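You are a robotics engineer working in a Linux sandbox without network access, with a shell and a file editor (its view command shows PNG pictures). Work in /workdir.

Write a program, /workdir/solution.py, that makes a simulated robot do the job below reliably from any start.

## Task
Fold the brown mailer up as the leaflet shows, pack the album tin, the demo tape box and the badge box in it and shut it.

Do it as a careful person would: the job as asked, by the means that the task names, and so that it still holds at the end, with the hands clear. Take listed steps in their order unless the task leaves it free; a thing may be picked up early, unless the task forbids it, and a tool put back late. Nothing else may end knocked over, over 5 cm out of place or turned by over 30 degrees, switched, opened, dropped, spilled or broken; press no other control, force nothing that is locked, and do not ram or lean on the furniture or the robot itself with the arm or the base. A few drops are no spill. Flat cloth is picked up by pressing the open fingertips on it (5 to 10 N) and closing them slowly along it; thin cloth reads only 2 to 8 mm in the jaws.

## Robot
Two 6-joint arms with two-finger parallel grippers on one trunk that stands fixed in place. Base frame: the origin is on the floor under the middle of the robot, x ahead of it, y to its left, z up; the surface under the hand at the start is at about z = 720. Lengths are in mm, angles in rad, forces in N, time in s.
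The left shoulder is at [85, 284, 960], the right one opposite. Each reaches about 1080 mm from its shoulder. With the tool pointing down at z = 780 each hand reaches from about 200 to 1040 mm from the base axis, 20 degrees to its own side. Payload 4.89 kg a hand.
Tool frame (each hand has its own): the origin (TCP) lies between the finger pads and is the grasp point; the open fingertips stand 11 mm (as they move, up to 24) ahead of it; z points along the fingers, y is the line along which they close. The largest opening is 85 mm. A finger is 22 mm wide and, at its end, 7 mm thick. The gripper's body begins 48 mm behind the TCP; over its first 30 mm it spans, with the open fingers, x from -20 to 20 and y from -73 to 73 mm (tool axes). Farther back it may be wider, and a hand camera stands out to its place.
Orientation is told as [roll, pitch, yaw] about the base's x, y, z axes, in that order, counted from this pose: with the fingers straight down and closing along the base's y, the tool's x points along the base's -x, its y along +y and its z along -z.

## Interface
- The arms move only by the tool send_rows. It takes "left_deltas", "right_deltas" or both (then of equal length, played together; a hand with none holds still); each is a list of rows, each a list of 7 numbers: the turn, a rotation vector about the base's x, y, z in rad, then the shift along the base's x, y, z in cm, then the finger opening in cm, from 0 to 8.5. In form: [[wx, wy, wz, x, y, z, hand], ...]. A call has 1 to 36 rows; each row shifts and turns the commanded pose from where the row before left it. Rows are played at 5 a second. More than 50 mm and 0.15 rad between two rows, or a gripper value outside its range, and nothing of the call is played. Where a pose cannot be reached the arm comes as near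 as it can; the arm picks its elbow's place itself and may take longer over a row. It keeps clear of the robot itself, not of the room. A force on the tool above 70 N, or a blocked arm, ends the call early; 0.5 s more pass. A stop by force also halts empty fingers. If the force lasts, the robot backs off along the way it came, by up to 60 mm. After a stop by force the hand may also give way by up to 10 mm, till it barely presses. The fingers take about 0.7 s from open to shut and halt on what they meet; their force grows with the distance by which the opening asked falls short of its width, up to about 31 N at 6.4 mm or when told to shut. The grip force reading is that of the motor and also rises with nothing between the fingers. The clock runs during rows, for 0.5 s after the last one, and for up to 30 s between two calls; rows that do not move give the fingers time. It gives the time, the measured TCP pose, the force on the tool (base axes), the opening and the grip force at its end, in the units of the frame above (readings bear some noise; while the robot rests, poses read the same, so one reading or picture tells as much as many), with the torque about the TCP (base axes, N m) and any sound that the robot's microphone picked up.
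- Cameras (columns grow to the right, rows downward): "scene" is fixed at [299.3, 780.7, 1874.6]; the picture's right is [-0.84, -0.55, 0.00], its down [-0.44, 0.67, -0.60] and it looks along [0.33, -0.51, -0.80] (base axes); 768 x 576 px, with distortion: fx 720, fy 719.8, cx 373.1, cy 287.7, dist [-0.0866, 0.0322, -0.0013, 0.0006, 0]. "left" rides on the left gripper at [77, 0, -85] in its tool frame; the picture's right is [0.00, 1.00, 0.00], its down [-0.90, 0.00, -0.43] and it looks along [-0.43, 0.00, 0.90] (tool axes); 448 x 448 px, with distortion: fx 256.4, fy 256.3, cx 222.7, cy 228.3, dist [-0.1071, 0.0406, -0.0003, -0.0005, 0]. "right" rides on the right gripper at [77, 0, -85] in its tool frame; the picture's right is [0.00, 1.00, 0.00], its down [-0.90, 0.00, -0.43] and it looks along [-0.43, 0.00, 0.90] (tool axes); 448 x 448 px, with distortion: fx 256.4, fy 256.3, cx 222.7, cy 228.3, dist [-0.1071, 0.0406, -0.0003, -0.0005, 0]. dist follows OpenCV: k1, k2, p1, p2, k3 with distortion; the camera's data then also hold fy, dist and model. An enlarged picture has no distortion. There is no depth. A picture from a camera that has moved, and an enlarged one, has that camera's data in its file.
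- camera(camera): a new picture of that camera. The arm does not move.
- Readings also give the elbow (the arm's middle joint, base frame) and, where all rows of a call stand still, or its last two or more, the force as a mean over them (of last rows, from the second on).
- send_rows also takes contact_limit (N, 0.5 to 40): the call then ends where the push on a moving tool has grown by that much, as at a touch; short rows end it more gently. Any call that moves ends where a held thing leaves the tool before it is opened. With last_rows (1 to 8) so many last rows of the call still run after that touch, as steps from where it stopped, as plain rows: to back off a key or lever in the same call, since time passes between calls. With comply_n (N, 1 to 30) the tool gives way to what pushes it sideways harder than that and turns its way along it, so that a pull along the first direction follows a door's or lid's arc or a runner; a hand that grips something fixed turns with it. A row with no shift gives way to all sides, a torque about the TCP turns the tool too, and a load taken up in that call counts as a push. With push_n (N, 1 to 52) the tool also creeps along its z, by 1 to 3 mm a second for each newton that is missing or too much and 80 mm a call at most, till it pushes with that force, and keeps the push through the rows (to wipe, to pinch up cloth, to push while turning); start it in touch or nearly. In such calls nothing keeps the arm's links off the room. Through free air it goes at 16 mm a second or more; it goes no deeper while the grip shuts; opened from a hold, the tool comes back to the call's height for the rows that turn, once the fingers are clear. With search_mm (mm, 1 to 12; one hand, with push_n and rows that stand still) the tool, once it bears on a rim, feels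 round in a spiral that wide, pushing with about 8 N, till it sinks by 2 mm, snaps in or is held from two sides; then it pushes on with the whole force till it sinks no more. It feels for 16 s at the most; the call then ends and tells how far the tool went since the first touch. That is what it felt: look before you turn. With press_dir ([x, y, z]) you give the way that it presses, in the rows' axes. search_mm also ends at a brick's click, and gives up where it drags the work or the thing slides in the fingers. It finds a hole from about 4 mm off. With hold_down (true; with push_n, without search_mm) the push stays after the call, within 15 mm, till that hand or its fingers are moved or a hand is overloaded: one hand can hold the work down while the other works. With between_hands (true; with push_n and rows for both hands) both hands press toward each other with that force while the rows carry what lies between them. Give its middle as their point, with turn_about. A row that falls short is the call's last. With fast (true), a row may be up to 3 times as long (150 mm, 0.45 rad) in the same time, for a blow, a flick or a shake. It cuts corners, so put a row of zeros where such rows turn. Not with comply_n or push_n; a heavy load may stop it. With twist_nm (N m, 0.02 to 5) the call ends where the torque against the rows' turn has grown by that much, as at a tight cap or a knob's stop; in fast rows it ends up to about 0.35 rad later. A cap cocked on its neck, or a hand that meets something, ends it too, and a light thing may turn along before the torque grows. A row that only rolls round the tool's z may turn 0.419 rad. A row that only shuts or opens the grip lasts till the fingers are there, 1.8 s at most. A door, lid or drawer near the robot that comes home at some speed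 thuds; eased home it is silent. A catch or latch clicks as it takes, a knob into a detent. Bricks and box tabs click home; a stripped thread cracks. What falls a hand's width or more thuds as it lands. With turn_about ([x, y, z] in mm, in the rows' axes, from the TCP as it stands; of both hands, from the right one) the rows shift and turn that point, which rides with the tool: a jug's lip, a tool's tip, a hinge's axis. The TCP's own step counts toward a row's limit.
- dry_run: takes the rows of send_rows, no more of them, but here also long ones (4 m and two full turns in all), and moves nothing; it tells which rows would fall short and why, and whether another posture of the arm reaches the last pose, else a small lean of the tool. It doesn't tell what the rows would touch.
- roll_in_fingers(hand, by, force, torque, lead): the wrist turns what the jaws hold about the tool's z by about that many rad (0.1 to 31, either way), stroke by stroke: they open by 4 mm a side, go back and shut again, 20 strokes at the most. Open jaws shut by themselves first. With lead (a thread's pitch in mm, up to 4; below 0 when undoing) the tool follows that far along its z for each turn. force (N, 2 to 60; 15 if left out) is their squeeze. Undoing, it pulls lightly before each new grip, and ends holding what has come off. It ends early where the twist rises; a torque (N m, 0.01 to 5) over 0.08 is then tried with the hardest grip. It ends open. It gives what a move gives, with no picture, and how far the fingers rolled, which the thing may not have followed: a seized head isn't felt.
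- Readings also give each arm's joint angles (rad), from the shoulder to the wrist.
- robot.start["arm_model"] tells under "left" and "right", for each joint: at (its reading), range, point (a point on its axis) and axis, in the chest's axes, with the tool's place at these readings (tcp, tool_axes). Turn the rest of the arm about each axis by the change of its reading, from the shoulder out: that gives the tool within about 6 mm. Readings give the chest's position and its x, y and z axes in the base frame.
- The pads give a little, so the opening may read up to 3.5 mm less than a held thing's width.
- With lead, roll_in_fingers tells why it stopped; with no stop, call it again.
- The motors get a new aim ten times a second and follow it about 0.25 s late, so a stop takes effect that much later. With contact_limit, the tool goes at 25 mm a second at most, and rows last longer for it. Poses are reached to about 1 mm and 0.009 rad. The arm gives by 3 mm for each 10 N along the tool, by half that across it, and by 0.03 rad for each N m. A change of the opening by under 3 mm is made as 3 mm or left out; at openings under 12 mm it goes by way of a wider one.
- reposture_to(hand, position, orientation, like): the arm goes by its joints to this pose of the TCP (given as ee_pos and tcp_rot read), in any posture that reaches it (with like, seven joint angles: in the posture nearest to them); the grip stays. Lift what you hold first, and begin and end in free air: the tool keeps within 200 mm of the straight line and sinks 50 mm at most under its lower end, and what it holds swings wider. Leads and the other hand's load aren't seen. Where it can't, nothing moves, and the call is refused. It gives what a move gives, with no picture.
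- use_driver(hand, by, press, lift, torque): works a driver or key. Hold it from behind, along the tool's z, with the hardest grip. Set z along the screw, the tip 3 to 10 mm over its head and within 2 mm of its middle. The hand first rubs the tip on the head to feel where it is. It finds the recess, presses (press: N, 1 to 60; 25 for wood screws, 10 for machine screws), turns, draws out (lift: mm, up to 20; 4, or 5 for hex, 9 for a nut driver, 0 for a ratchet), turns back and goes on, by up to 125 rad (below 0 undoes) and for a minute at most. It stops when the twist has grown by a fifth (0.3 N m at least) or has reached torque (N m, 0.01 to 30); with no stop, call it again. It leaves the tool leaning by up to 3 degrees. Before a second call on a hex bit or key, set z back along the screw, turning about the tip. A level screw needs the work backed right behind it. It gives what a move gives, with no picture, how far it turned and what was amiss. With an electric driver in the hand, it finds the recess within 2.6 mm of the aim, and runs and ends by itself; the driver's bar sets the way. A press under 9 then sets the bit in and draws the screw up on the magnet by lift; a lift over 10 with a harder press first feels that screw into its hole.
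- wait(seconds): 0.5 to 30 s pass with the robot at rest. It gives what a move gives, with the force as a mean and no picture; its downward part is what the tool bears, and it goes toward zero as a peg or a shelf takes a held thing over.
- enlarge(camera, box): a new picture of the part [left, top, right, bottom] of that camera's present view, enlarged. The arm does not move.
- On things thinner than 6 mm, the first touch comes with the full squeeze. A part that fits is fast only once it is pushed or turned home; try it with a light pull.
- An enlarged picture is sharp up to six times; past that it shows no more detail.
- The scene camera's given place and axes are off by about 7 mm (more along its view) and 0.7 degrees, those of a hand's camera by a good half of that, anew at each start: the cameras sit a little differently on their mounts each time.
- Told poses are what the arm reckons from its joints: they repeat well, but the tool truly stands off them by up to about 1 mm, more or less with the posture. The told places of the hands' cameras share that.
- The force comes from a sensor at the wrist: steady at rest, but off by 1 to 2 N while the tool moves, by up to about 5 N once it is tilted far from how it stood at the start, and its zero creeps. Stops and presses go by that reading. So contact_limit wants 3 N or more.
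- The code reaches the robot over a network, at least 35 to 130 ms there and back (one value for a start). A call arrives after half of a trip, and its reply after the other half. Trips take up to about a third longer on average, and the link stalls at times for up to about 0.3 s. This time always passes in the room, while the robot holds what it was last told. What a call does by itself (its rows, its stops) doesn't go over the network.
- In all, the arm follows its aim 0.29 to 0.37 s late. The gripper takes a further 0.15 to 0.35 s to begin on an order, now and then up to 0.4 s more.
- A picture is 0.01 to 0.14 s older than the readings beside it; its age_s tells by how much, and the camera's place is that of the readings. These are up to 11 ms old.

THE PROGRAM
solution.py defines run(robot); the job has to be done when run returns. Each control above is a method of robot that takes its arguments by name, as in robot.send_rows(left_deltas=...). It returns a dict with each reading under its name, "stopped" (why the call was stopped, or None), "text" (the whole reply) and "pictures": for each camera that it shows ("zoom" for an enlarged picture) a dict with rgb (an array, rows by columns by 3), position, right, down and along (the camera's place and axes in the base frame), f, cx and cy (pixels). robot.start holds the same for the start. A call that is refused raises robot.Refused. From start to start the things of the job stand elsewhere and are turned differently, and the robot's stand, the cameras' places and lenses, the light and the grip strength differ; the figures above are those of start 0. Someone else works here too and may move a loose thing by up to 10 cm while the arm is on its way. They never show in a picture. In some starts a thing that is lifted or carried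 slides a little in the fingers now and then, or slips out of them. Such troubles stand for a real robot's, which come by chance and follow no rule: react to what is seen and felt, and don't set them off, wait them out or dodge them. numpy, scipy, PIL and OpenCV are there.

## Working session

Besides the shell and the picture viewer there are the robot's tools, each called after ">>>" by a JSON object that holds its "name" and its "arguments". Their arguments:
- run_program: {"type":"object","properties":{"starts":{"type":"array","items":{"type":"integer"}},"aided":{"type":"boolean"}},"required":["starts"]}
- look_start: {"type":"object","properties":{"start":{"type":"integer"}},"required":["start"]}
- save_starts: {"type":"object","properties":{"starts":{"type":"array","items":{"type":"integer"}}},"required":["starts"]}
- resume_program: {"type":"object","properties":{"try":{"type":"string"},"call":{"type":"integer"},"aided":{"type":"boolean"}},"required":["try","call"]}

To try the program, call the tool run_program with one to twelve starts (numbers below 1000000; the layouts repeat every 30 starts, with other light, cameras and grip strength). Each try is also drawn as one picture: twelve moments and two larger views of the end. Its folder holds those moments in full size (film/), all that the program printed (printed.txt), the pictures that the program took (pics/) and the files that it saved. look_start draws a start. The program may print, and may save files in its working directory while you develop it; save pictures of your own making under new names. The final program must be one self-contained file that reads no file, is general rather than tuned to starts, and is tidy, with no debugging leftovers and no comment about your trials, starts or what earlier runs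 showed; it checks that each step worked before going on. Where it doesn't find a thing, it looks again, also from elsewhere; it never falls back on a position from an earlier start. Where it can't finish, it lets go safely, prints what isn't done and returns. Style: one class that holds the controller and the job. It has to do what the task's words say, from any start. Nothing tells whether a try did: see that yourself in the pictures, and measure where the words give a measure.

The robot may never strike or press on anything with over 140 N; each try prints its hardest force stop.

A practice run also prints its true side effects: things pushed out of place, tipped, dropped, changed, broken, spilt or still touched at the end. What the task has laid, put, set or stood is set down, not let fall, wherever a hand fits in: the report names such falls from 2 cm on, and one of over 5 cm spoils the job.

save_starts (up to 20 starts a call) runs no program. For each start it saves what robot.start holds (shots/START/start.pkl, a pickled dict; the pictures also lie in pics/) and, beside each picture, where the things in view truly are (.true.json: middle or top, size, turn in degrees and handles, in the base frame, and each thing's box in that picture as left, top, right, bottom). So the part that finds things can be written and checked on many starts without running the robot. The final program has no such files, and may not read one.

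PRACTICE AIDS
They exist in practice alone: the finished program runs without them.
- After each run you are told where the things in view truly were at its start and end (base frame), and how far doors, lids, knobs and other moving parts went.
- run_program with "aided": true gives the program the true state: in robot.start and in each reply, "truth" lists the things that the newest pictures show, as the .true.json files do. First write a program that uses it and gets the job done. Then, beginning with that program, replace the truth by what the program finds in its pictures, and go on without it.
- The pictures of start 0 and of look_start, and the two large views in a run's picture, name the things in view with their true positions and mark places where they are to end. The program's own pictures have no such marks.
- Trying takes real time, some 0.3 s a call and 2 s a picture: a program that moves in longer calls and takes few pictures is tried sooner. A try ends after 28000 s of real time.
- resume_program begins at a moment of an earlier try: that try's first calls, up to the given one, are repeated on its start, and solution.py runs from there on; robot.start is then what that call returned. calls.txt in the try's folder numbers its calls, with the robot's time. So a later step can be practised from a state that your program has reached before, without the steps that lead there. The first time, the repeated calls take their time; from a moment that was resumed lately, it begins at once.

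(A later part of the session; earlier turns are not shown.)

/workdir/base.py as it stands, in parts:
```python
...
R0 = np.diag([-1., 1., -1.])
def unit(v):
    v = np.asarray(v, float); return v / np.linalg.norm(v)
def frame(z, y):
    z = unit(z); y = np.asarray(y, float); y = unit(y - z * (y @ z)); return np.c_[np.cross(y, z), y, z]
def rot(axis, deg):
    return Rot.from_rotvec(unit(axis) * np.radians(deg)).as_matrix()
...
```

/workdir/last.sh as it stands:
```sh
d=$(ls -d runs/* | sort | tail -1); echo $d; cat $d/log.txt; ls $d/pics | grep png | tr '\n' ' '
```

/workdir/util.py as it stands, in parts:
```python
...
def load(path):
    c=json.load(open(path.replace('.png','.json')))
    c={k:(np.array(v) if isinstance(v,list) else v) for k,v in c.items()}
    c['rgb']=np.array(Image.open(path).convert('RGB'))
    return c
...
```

>>> {"name": "run_program", "arguments": {"starts": [5], "aided": true}}

```text
start 5: the program ran to its end; ended at 73 s after 24 calls; force stops 1, the hardest at 70 N; side effects: band box is still touched; picture: runs/010_start5/film.png
truly, at the start (base frame, mm): brown mailer middle [655.0, 257.0, 721.0], turned -76.0 degrees; album tin middle [661.0, -116.0, 728.0], turned -106.0 degrees; brown mailer inside top [659.0, 258.0, 723.0], turned -76.0 degrees; demo tape box middle [912.0, -58.0, 728.0], turned 14.0 degrees; badge box middle [881.0, 108.0, 728.0], turned 65.0 degrees; red-dot key middle [678.0, -205.0, 730.0], turned -87.0 degrees; brown mailer left inner wall middle [603.0, 460.0, 721.0], turned to 0.0 degrees (shut 90.0, open 0.0); brown mailer left wall top middle [612.0, 422.0, 721.0], turned to 0.0 degrees (shut 90.0, open 0.0); black-dot key middle [673.0, -270.0, 730.0], turned -92.0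 degrees; brown mailer left outer wall middle [622.0, 383.0, 721.0], turned to 0.0 degrees (shut 90.0, open 0.0); brown mailer right inner wall middle [707.0, 55.0, 721.0], turned to 0.0 degrees (shut 90.0, open 0.0); brown mailer left back ear middle [719.0, 395.0, 721.0], turned to 0.0 degrees (shut 90.0, open 0.0); brown mailer right front ear middle [591.0, 119.0, 721.0], turned to -0.0 degrees (shut 90.0, open 0.0); brown mailer right wall top middle [697.0, 93.0, 721.0], turned to 0.0 degrees (shut 90.0, open 0.0); brown mailer left front ear middle [532.0, 347.0, 721.0], turned to -0.0 degrees (shut 90.0, open 0.0); brown mailer right outer wall middle [687.0, 131.0, 721.0], turned to 0.0 degrees (shut 90.0, open 0.0)
truly, at the end (base frame, mm): brown mailer middle [682.0, 263.0, 721.0], turned -94.0 degrees; album tin middle [661.0, -116.0, 728.0], turned -106.0 degrees; brown mailer inside top [686.0, 263.0, 723.0], turned -94.0 degrees; demo tape box middle [912.0, -58.0, 728.0], turned 14.0 degrees; badge box middle [885.0, 69.0, 728.0], turned 81.0 degrees; brown mailer front wall middle [592.0, 269.0, 744.0], turned to 39.3 degrees (shut 90.0, open 0.0); brown mailer right outer wall middle [674.0, 133.0, 722.0], turned to 0.1 degrees (shut 90.0, open 0.0); brown mailer back wall middle [780.0, 257.0, 721.0], turned to 0.0 degrees (shut 90.0, open 0.0); brown mailer right back ear middle [771.0, 140.0, 722.0], turned to 0.5 degrees (shut 90.0, open 0.0); brown mailer right wall top middle [671.0, 94.0, 722.0], turned to -0.0 degrees (shut 90.0, open 0.0); brown mailer right front ear middle [585.0, 151.0, 742.0], turned to -3.6 degrees (shut 90.0, open 0.0); brown mailer left front ear middle [600.0, 386.0, 744.0], turned to -0.0 degrees (shut 90.0,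 open 0.0); brown mailer right inner wall middle [669.0, 54.0, 722.0], turned to -0.0 degrees (shut 90.0, open 0.0); brown mailer left outer wall middle [690.0, 393.0, 722.0], turned to 0.1 degrees (shut 90.0, open 0.0); brown mailer lid middle [876.0, 251.0, 721.0], turned to -0.0 degrees (shut 90.0, open 0.0); brown mailer right lid wing middle [869.0, 142.0, 722.0], turned to 0.6 degrees (shut 90.0, open 0.0)
truly, parts that move: brown mailer left inner wall turns from 90 (shut) to 0 (open) degrees: 0 at the start, 0 to 0 on the way, 0 at the end; brown mailer left wall top turns from 90 (shut) to 0 (open) degrees: 0 at the start, -0.2 to 0 on the way, -0.2 at the end; brown mailer left outer wall turns from 90 (shut) to 0 (open) degrees: 0 at the start, 0 to 0.3 on the way, 0.1 at the end; brown mailer right inner wall turns from 90 (shut) to 0 (open) degrees: 0 at the start, 0 to 0 on the way, -0 at the end; brown mailer left back ear turns from 90 (shut) to 0 (open) degrees: 0 at the start, 0 to 0 on the way, 0 at the end; brown mailer right front ear turns from 90 (shut) to 0 (open) degrees: -0 at the start, -38.3 to -0 on the way, -3.6 at the end; brown mailer right wall top turns from 90 (shut) to 0 (open) degrees: 0 at the start, 0 to 0 on the way, -0 at the end; brown mailer left front ear turns from 90 (shut) to 0 (open) degrees: -0 at the start, -0 to -0 on the way, -0 at the end
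```

```bash
cd /workdir; sh last.sh
```

```text
runs/010_start5
hold t5 L[-35.0,-173.9,6.2] F[0.7,0.8,0.1] R[55.2,22.7,24.1] F[1.6,-3.4,20.2] M[655, 257, 721],-75,0
under t6 L[-35.4,-148.3,8.7] F[1.0,-2.9,-0.1] M[656, 258, 721],-76,0 F=6
at25 t8 L[-34.6,-139.6,36.3] F[0.0,-0.4,-2.3] M[657, 258, 721],-76,0 F=28
   rest t10 F=11
at50 t13 L[-34.3,-124.5,56.4] F[0.9,-2.0,-1.0] F=48
   rest t14 F=23
at75 t17 L[-36.1,-103.6,66.9] F[-4.0,-7.4,-3.8] M[660, 259, 722],-78,0 F=65 rfe=-10
   rest t18 M[660, 259, 721],-78,0 F=31
at95 t21 L[-36.2,-84.4,69.4] F[-5.3,-9.2,-1.7] M[670, 259, 721],-84,0 F=73 rfe=-17 rw=1
   rest t23 M[669, 259, 721],-84,0 F=36 rfe=-3 rw=1
at120 t26 L[-35.5,-60.0,64.7] F[-2.0,-8.9,4.3] M[679, 260, 721],-91,0 F=84 rfe=-38 rw=1
   rest t28 M[678, 260, 721],-91,0 F=44 rfe=-4
at120 t30 L[-32.8,-81.1,73.4] F[0.5,0.4,0.0] M[681, 263, 721],-94,0 F=44 rfe=-4 | stops so far: 1, the hardest at 70 N | stopped in row 8 (left hand): the force on the tool passed its limit a
   rest t31 M[682, 263, 721],-94,0 F=39 rfe=-4 | stops so far: 1, the hardest at 70 N
at120 t50 L[-35.5,-57.6,64.4] F[0.7,0.8,0.6] F=39 rfe=-4 | stops so far: 1, the hardest at 70 N
   rest t52 F=39 rfe=-4 | stops so far: 1, the hardest at 70 N
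at142 t55 L[-35.6,-41.3,50.2] F[0.8,0.7,0.3] F=39 rfe=-4 | stops so far: 1, the hardest at 70 N
   rest t57 F=39 rfe=-4 | stops so far: 1, the hardest at 70 N
at142 t71 L[-35.1,-42.1,50.2] F[0.9,0.6,0.5] F=39 rfe=-4 | stops so far: 1, the hardest at 70 N
   rest t73 F=39 rfe=-4 | stops so far: 1, the hardest at 70 N
000_left.png 000_right.png 000_scene.png 032_zoom.png 
```

```bash
cd /workdir
cat > geo.py <<'EOF'
import numpy as np, cv2, pickle
from scipy.spatial.transform import Rotation as Rot
from base import rot, frame, unit, R0
AM = pickle.load(open('shots/0/start.pkl','rb'))['arm_model']
def H(R=np.eye(3), p=(0,0,0)):
    T=np.eye(4); T[:3,:3]=R; T[:3,3]=p; return T
def hinge(p, ax, deg):
    R=rot(ax,deg); p=np.array(p,float); return H(R,p-R@p)
EAR=[(90,2.5),(142,2.5),(147,7),(147,53),(122,66.5),(90,69)]
WING=[(82.2,2),(92,3),(103,6.5),(113,13),(123,22),(135,35),(145.8,52),(145.8,90),(82.2,114)]
def panels(a):
    """a: dict of crease angles -> {name:(T,poly)} in the mailer frame"""
    g=lambda k:a.get(k,0); I=np.eye(4); o={}
    rect=lambda x0,x1,y0,y1:[(x0,y0),(x1,y0),(x1,y1),(x0,y1)]
    o['base']=(I,rect(-93.2,93.2,-61.3,61.3))
    F=hinge([0,-61.3,1.5],[-1,0,0],g('F')); B=hinge([0,61.3,1.5],[1,0,0],g('B'))
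    o['F']=(F,rect(-90,90,-132.7,-61.3)); o['B']=(B,rect(-90,90,61.3,133.6))
    L=B@hinge([0,133.6,1.5],[1,0,0],g('lid')); o['lid']=(L,rect(-82.2,82.2,133.6,254))
    o['tk']=(L@hinge([0,254,1.5],[1,0,0],g('tk')),[(-77,254),(77,254),(77,300),(71,315),(56,321),(-56,321),(-71,315),(-77,300)])
    for s,n in ((-1,'l'),(1,'r')):
        ax=[0,-s,0]; N=n.upper()
        o[n+'fe']=(F@hinge([90*s,0,1.5],ax,g(n+'fe')),[(s*x,-61.3-y) for x,y in EAR])
        o[n+'be']=(B@hinge([90*s,0,1.5],ax,g(n+'be')),[(s*x,61.3+y) for x,y in EAR])
        o[n+'w']=(L@hinge([82.2*s,0,1.5],ax,g(n+'w')),[(s*x,133.6+y) for x,y in WING])
        O=hinge([93.2*s,0,1.5],ax,g(N+'o')); o[N+'o']=(O,rect(93.2*s,166.4*s,-62,62))
        T=O@hinge([166.4*s,0,1.5],ax,g(N+'t')); o[N+'t']=(T,rect(166.4*s,172.7*s,-58,58))
        o[N+'i']=(T@hinge([172.7*s,0,1.5],ax,g(N+'i')),[(172.7*s,-58),(245*s,-55.5),(245*s,55.5),(172.7*s,58)])
    return o
_c={}
def cloud(n,poly):
    if n not in _c:
        P=np.array(poly,np.float32); lo,hi=P.min(0),P.max(0)
        pts=[(x,y) for x in np.arange(lo[0],hi[0],5) for y in np.arange(lo[1],hi[1],5) if cv2.pointPolygonTest(P,(float(x),float(y)),False)>=0]
        for p,q in zip(P,np.roll(P,-1,0)):
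            pts+=list(np.linspace(p,q,int(np.linalg.norm(q-p)/2)+2))
        _c[n]=np.c_[np.array(pts),np.full(len(pts),1.5),np.ones(len(pts))]
    return _c[n]
def tip(w): return 24.2-(57-np.sqrt(57**2-(w/2-5.5)**2))
def bx(x0,x1,y0,y1,z0,z1): return (H(p=[(x0+x1)/2,(y0+y1)/2,(z0+z1)/2]),np.abs([(x1-x0)/2,(y1-y0)/2,(z1-z0)/2]))
def link(a,b,r,hx):
    d=np.array([0,b[0]-a[0],b[1]-a[1]]); return (H(frame(d,np.cross(d,[1,0,0])),[0,(a[0]+b[0])/2,(a[1]+b[1])/2]),np.array([hx,r,np.linalg.norm(d)/2+r*.7]))
def grip(w):
    t=tip(w); h=w/2; o={}
    for s,n in ((1,'+'),(-1,'-')):
        o['pad'+n]=bx(-11,11,s*h,s*(h+7),t-37.5,t); o['back'+n]=bx(-8,8,s*(h+7),s*(h+11),t-37,t-6)
        o['knu'+n]=bx(-14,14,s*(h+2),s*(h+27),t-50,t-37.5)
        e=(s*np.interp(w,[0,40,85],[53,58,60]),np.interp(w,[0,40,85],[-62,-73,-85]))
        o['cpl'+n]=link((s*(h+22),t-45),e,7,14); o['inn'+n]=link((s*(h+9),t-43),(s*12.7,-78),6.5,19.5)
    o['palm']=bx(-20,20,-28,28,-80,-45)
    for k in range(3): o[f'body{k}']=(H(rot([0,0,1],30*k),[0,0,-140]),np.array([27.5,27.5,62]))
    o['body']=bx(-38,38,-15,15,-200,-80); o['bodyy']=bx(-15,15,-38,38,-200,-80)
    o['blk']=bx(-50,-30,-12,12,-122,-70); o['cam']=bx(60,98,-15,15,-112,-78); o['stalk']=bx(30,70,-6,6,-125,-100)
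    return o
def boxdist(T,hs,P):
    q=np.abs((P[:,:3]-T[:3,3])@T[:3,:3])-hs
    return (np.linalg.norm(np.maximum(q,0),axis=1)+np.minimum(q.max(1),0)).min()
CORN=np.array([[x,y,z] for x in(-1,1) for y in(-1,1) for z in(-1,1)])
def corners(T,hs): return (CORN*hs)@T[:3,:3].T+T[:3,3]
def clear(p,R,w,ang,Tm=np.eye(4),lim=8):
    """clearance of the gripper (pose in the table frame) to each panel"""
    G={k:(H(R,p)@T,hs) for k,(T,hs) in grip(w).items()}; out={}
    for n,(T,poly) in panels(ang).items():
        P=cloud(n,poly)@(Tm@T).T
        d,k=min((boxdist(Tb,hs,P)-1.5,k) for k,(Tb,hs) in G.items())
        if d<lim: out[n]=(round(float(d),1),k)
    d,k=min((corners(*v)[:,2].min(),k) for k,v in G.items())
    if d<lim: out['table']=(round(float(d),1),k)
    return out
def gripgap(a,b):
    Ga=[(H(a[1],a[0])@T,hs) for T,hs in grip(a[2]).values()]
    g=np.array([[x,y,z] for x in(-1,0,1) for y in(-1,0,1) for z in(-1,-.5,0,.5,1)])
    P=np.vstack([(g*hs)@(H(b[1],b[0])@T)[:3,:3].T+(H(b[1],b[0])@T)[:3,3] for T,hs in grip(b[2]).values()])
    return min(boxdist(T,hs,P) for T,hs in Ga)
def fk(h,q):
    m=AM[h]; T=np.eye(4); pts=[]; ax=[]
    for i in (0,1,3,4,5,6):
        p=np.array(m['point'][i])+[0,0,960]; a=np.array(m['axis'][i])
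        pts.append((T@np.r_[p,1])[:3]); ax.append(T[:3,:3]@a)
        T=T@hinge(p,a,np.degrees(q[len(pts)-1]-m['at'][i]))
    return T@H(np.array(m['tool_axes']).T,np.array(m['tcp'])+[0,0,960]),np.array(pts),np.array(ax)
def q0(h): return np.array([AM[h]['at'][i] for i in (0,1,3,4,5,6)])
def ik(h,p,R,q=None):
    q=q0(h) if q is None else q.copy(); rg=np.array([AM[h]['range'][i] for i in (0,1,3,4,5,6)])
    for it in range(60):
        T,pts,ax=fk(h,q); e=np.r_[(p-T[:3,3])/300,Rot.from_matrix(R@T[:3,:3].T).as_rotvec()]
        if np.linalg.norm(e)<1e-3: break
        J=np.r_[np.cross(ax,T[:3,3]-pts).T/300,ax.T]
        d=np.linalg.solve(J.T@J+1e-3*np.eye(6),J.T@e); q=np.clip(q+d*min(1,.4/np.abs(d).max()),rg[:,0],rg[:,1])
    return q,np.linalg.norm(e)*300
def caps(h,q):
    T,pts,ax=fk(h,q); z=T[:3,2]; w2=T[:3,3]-242*z; n=ax[1]*(1 if h=='left' else -1)
    return [(pts[2],pts[3],45),(pts[3]+n*30,pts[4],48),(pts[4]-unit(w2-pts[4])*45,w2+unit(w2-pts[4])*0,46),(w2-z*50,T[:3,3]-120*z,44)]
def armgap(ql,qr):
    o=1e9; t=np.linspace(0,1,12)[:,None]
    for a,b,r in caps('left',ql):
        for c,d,s in caps('right',qr):
            o=min(o,np.linalg.norm((a+(b-a)*t)[:,None]-(c+(d-c)*t)[None],axis=2).min()-r-s)
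    return o
def draw(ang,hands,Tm=np.eye(4),view=(-60,25),size=420,scale=0.85,at=(0,20,80)):
    az,el=np.radians(view); d=np.array([np.cos(az)*np.cos(el),np.sin(az)*np.cos(el),np.sin(el)])
    r=unit(np.cross([0,0,1],d)); u=np.cross(d,r); V=np.array([r,-u,d])
    img=np.full((size,size,3),255,np.uint8); zb=np.full((size,size),-1e9); Y,X=np.mgrid[:size,:size]
    def face(P,col):
        q=(P-at)@V.T*scale; q[:,:2]+=size/2; n=np.cross(q[1]-q[0],q[2]-q[0])
        if np.linalg.norm(n)<1e-6: return
        n=unit(n); m=np.zeros((size,size),np.uint8); I=np.round(q[:,:2]).astype(np.int32); cv2.fillPoly(m,[I],1); cv2.polylines(m,[I],True,2)
        ys,xs=np.nonzero(m)
        z=np.clip(q[0,2]-(n[0]*(xs-q[0,0])+n[1]*(ys-q[0,1]))/(n[2] if abs(n[2])>1e-3 else 1e-3),q[:,2].min(),q[:,2].max())
        k=z>zb[ys,xs]; ys,xs=ys[k],xs[k]; zb[ys,xs]=z[k]
        img[ys,xs]=(np.array(col)*(.55+.45*abs(n[2]))*np.where(m[ys,xs]==2,.5,1)[:,None]).astype(np.uint8)
    for n,(T,poly) in panels(ang).items():
        face((np.c_[np.array(poly),np.full(len(poly),1.5),np.ones(len(poly))]@(Tm@T).T)[:,:3],(235,185,110))
    for (p,R,w),col in zip(hands,((120,160,255),(130,230,130))):
        for T,hs in grip(w).values():
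            C=corners(H(R,p)@T,hs)
            for f in ((0,1,3,2),(4,5,7,6),(0,1,5,4),(2,3,7,6),(0,2,6,4),(1,3,7,5)): face(C[list(f)],col)
    return img
EOF
cat > t1.py <<'EOF'
from geo import *
from PIL import Image
import time
M=rot([0,0,1],-90); o=np.array([680,200,720.])
def chk(tag,h,p,R,w,ang,Tm=np.eye(4),q=None):
    q,e=ik(h,o+M@p,M@R,q); print(tag,h,'q',np.round(q,2),'err %.0f'%e,clear(p,R,w,ang,Tm)); return q
ims=[]
# S1
Rl=frame([0,-np.sin(.26),-np.cos(.26)],[1,0,0]); pl=np.array([0,32,3.])-Rl[:,2]*11+[0,0,3]
Rr=frame([0,np.sin(.7),-np.cos(.7)],[-1,0,0])
def pt(a,rho=58):
    t=np.radians(a); u=np.array([0,-np.cos(t),np.sin(t)]); n=np.array([0,-np.sin(t),-np.cos(t)])
    return np.array([45,-61.3,1.5])+rho*u+1.5*n+Rr[:,0]*11-Rr[:,2]*24
for a in (0,60,100,145):
    ql=chk(a,'left',pl,Rl,85,{'F':a}); qr=chk(a,'right',pt(a),Rr,0,{'F':a}); print(gripgap((pl,Rl,85),(pt(a),Rr,0)),armgap(ql,qr))
ims.append(draw({'F':145},[(pl,Rl,85),(pt(145),Rr,0)],view=(-20,20)))
# S2/S3
Tm=hinge([147,0,0],[0,1,0],25)
def onpanel(ang,n,xy,zdir,ydir,Tm):
    T=Tm@panels(ang)[n][0]; return (T@[xy[0],xy[1],1.5,1])[:3],T[:3,:3]@frame(zdir,ydir)
for B,lid in ((0,0),(50,-15),(100,-30),(145,-50)):
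    ang={'F':70,'B':B,'lid':lid,'Ro':16}
    pr,Rr=onpanel(ang,'F',(50,-118),[-.4,.9,0],[0,0,-1],Tm)
    pl,Rl=onpanel(ang,'lw',(-128,210),[1,-.1,0],[0,0,1],Tm)
    print(Rr[:,0],Rl[:,0])
    ql=chk(B,'left',pl,Rl,3,ang,Tm,ql if B else None); qr=chk(B,'right',pr,Rr,3,ang,Tm); print(gripgap((pl,Rl,3),(pr,Rr,3)),armgap(ql,qr))
    if B in (0,145): ims.append(draw(ang,[(pl,Rl,3),(pr,Rr,3)],Tm,view=(-130,25),scale=.7))
Image.fromarray(np.hstack(ims)).save('tmp/m.png')
EOF
python3 t1.py
```

```text
0 left q [ 0.12  0.88  1.33  1.95  1.54 -3.03] err 0 {'base': (0.8, 'pad+'), 'table': (3.6, 'pad+')}
0 right q [0.86 0.97 1.62 3.09 2.08 0.72] err 0 {'F': (-5.0, 'pad-'), 'table': (-14.1, 'pad+')}
141.12602209597918 172.7546529719674
60 left q [ 0.12  0.88  1.33  1.95  1.54 -3.03] err 0 {'base': (0.8, 'pad+'), 'table': (3.6, 'pad+')}
60 right q [0.83 0.89 1.59 3.   2.06 0.69] err 0 {'F': (0.6, 'pad+')}
109.75124044518819 120.6494582276438
100 left q [ 0.12  0.88  1.33  1.95  1.54 -3.03] err 0 {'base': (0.8, 'pad+'), 'table': (3.6, 'pad+')}
100 right q [0.78 0.91 1.51 2.96 2.04 0.65] err 0 {'F': (0.7, 'pad+')}
73.57437171011128 87.70428894678923
145 left q [ 0.12  0.88  1.33  1.95  1.54 -3.03] err 0 {'base': (0.8, 'pad+'), 'table': (3.6, 'pad+')}
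145 right q [0.75 0.99 1.42 2.97 2.02 0.61] err 0 {'F': (-1.9, 'pad+')}
38.25998216997436 74.19746039048448
[ 0.66690424  0.13890754 -0.73208157] [ 0.090181    0.99503719 -0.04205209]
0 left q [-0.27  1.2   0.66  1.18  0.57  2.42] err 0 {'lw': (-0.0, 'pad+')}
0 right q [ 0.43  0.86  1.81  3.44  1.01 -0.9 ] err 0 {'F': (-0.0, 'pad-')}
297.75070879949357 421.86413259339247
[ 0.66690424  0.13890754 -0.73208157] [0.33138187 0.81508675 0.47520485]
50 left q [-0.23  0.93  0.95  1.35  0.58  1.96] err 0 {'lw': (-0.0, 'pad+')}
50 right q [ 0.43  0.86  1.81  3.44  1.01 -0.9 ] err 0 {'F': (-0.0, 'pad-')}
260.7798182421487 371.73846266495894
[ 0.66690424  0.13890754 -0.73208157] [0.48534137 0.34032276 0.80537207]
100 left q [-0.23  0.62  1.4   1.6   0.59  1.43] err 0 {'lw': (-0.0, 'pad-')}
100 right q [ 0.43  0.86  1.81  3.44  1.01 -0.9 ] err 0 {'F': (-0.0, 'pad-')}
197.2563482132848 310.3669767493242
[ 0.66690424  0.13890754 -0.73208157] [ 0.50910167 -0.08672321  0.85632621]
145 left q [-0.28  0.47  1.73  1.77  0.6   0.97] err 0 {'lw': (-0.0, 'pad+')}
145 right q [ 0.43  0.86  1.81  3.44  1.01 -0.9 ] err 0 {'F': (-0.0, 'pad-')}
157.1896881702064 276.9394827317
```

View /workdir/tmp/m.png

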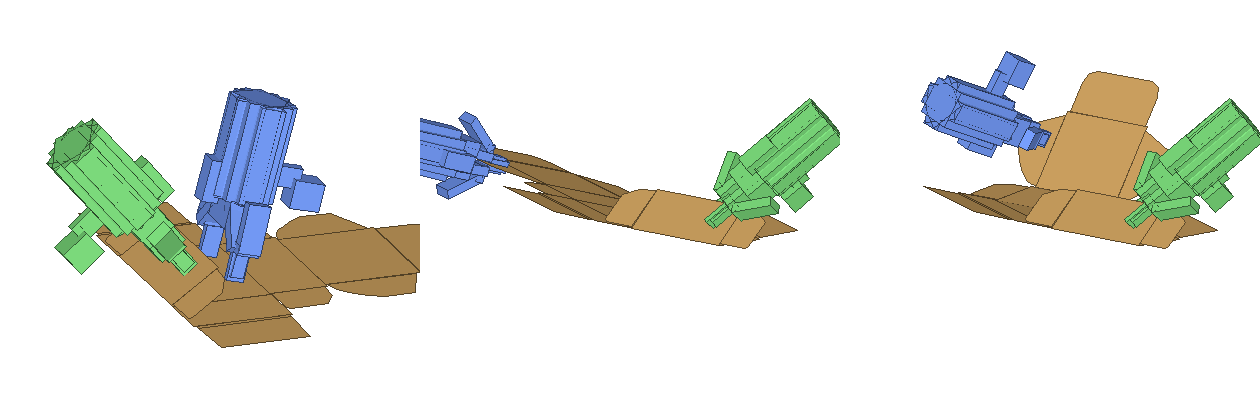

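```bash
cd /workdir && ls && cat base.py
```

```text
base.py
exp.py
geo.py
last.sh
mk.sh
mont.py
pics
runs
shots
solution.py
start0
t1.py
tmp
util.py
import numpy as np, cv2
from scipy.spatial.transform import Rotation as Rot
R0 = np.diag([-1., 1., -1.])
def unit(v):
    v = np.asarray(v, float); return v / np.linalg.norm(v)
def frame(z, y):
    z = unit(z); y = np.asarray(y, float); y = unit(y - z * (y @ z)); return np.c_[np.cross(y, z), y, z]
def rot(axis, deg):
    return Rot.from_rotvec(unit(axis) * np.radians(deg)).as_matrix()
class Base:
    def __init__(s, robot):
        s.robot = robot; s.r = robot.start
        s.p = {}; s.R = {}; s.g = {}; s.truth = {}
        for h in ('left', 'right'):
            s.p[h], s.R[h] = s.meas(h); s.g[h] = min(85., s.r[h + '_width'])
        s.note(s.r)
    def note(s, r):
        for t in r.get('truth', None) or []: s.truth[t['name']] = t
        if 'left_ee_pos' in r: s.r = r
        return r
    def meas(s, h):
        return np.array(s.r[h + '_ee_pos']), Rot.from_euler('xyz', s.r[h + '_tcp_rot']).as_matrix() @ R0
    def rows(s, tr, **kw):
        n = max(len(v) for v in tr.values())
        for a in range(0, n, 36):
            args = {}
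            for h, v in tr.items():
                out = []
                for i in range(a, min(n, a + 36)):
                    p, R, g = v[min(i, len(v) - 1)]
                    out.append([*Rot.from_matrix(R @ s.R[h].T).as_rotvec(), *((p - s.p[h]) / 10), g / 10])
                    s.p[h], s.R[h], s.g[h] = np.array(p, float), R, g
                args[h + '_deltas'] = [[float(x) for x in o] for o in out]
            r = s.note(s.robot.send_rows(**args, **kw))
            if r['stopped']:
                s.why = r['stopped']
                for h in tr: s.p[h], s.R[h] = s.meas(h)
                break
        return r
    def seg(s, a, b, v=40., w=0.13, n=None):
        rv = Rot.from_matrix(b[1] @ a[1].T).as_rotvec()
        if n is None: n = max(1, int(np.ceil(max(np.linalg.norm(b[0] - a[0]) / v, np.linalg.norm(rv) / w))))
        return [(a[0] + (b[0] - a[0]) * k / n, Rot.from_rotvec(rv * k / n).as_matrix() @ a[1], a[2] + (b[2]-a[2])*k/n) for k in range(1, n + 1)]
    def path(s, h, wps, v=40., w=0.13):
        cur = (s.p[h], s.R[h], s.g[h]); out = []
        for p, R, g in wps:
            nx = (cur[0] if p is None else np.array(p, float), cur[1] if R is None else R, cur[2] if g is None else g)
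            out += s.seg(cur, nx, v, w); cur = nx
        return out
    def go(s, h, p=None, R=None, g=None, v=40., w=0.13, **kw):
        return s.rows({h: s.path(h, [(p, R, g)], v, w)}, **kw)
SHORT = {'front wall':'F','back wall':'B','left front ear':'lfe','right front ear':'rfe','left back ear':'lbe','right back ear':'rbe','left outer wall':'Lo','right outer wall':'Ro','left wall top':'Lt','right wall top':'Rt','left inner wall':'Li','right inner wall':'Ri','lid':'lid','left lid wing':'lw','right lid wing':'rw','tuck flap':'tk'}
class Dev(Base):
    def __init__(s, robot):
        super().__init__(robot); s.f = open('log.txt', 'w'); s.setm()
    def setm(s):
        t = s.truth['brown mailer']; s.o = np.array([t['centre'][0], t['centre'][1], 720.]); s.M = rot([0,0,1], t['yaw'])
    def W(s, p): return s.o + s.M @ np.array(p, float)
    def T(s, z, y): return s.M @ frame(z, y)
    def log(s, tag='', hands='lr'):
        r = s.r; o = f"{tag} t{r['t']:.0f}"
        fm = lambda v: ','.join(f'{x:.1f}' for x in v)
        for h in ('left', 'right'):
            if h[0] not in hands: continue
            p, R = s.meas(h)
            o += f" {h[0].upper()}[{fm(s.M.T @ (p - s.o))}] F[{fm(s.M.T @ r[h + '_wrist_force'])}]" + (f" w{r[h+'_width']:.1f}" if r[h+'_width'] > .3 else '')
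        for t in r.get('truth', []):
            if t['name'] == 'brown mailer':
                m = f" M{[int(x) for x in t['centre']]},{t['yaw']:.0f},{t['tilt']}"
                if m != getattr(s, 'lastm', ''): o += m
                s.lastm = m
            k = SHORT.get(t['name'][13:])
            if k and abs(t['now']) > 0.6: o += f" {k}={t['now']:.0f}"
        for l in r['text'].split('\n'):
            if any(w in l for w in ('sound', 'short', 'stop', 'heard')): o += ' | ' + l[:70]
        print(o, file=s.f, flush=True)
    def shot(s, cam='scene', at=(0,0,40), half=130):
        if cam != 'scene': return s.note(s.robot.camera(camera=cam))
        c = s.robot.start['pictures'].get('scene') if not hasattr(s, 'sc') else s.sc
        if c is None: c = s.sc = s.robot.camera(camera='scene')['pictures']['scene']
        q = np.array([c['right'], c['down'], c['along']]) @ (s.W(at) - c['position'])
        u, v = c['f'] * q[0] / q[2] + c['cx'], c['f'] * q[1] / q[2] + c['cy']; k = half * c['f'] / q[2]
        return s.note(s.robot.enlarge(camera='scene', box=[int(max(0,u - k * 4 / 3)), int(max(0,v - k)), int(min(767,u + k * 4 / 3)), int(min(575,v + k))]))
```

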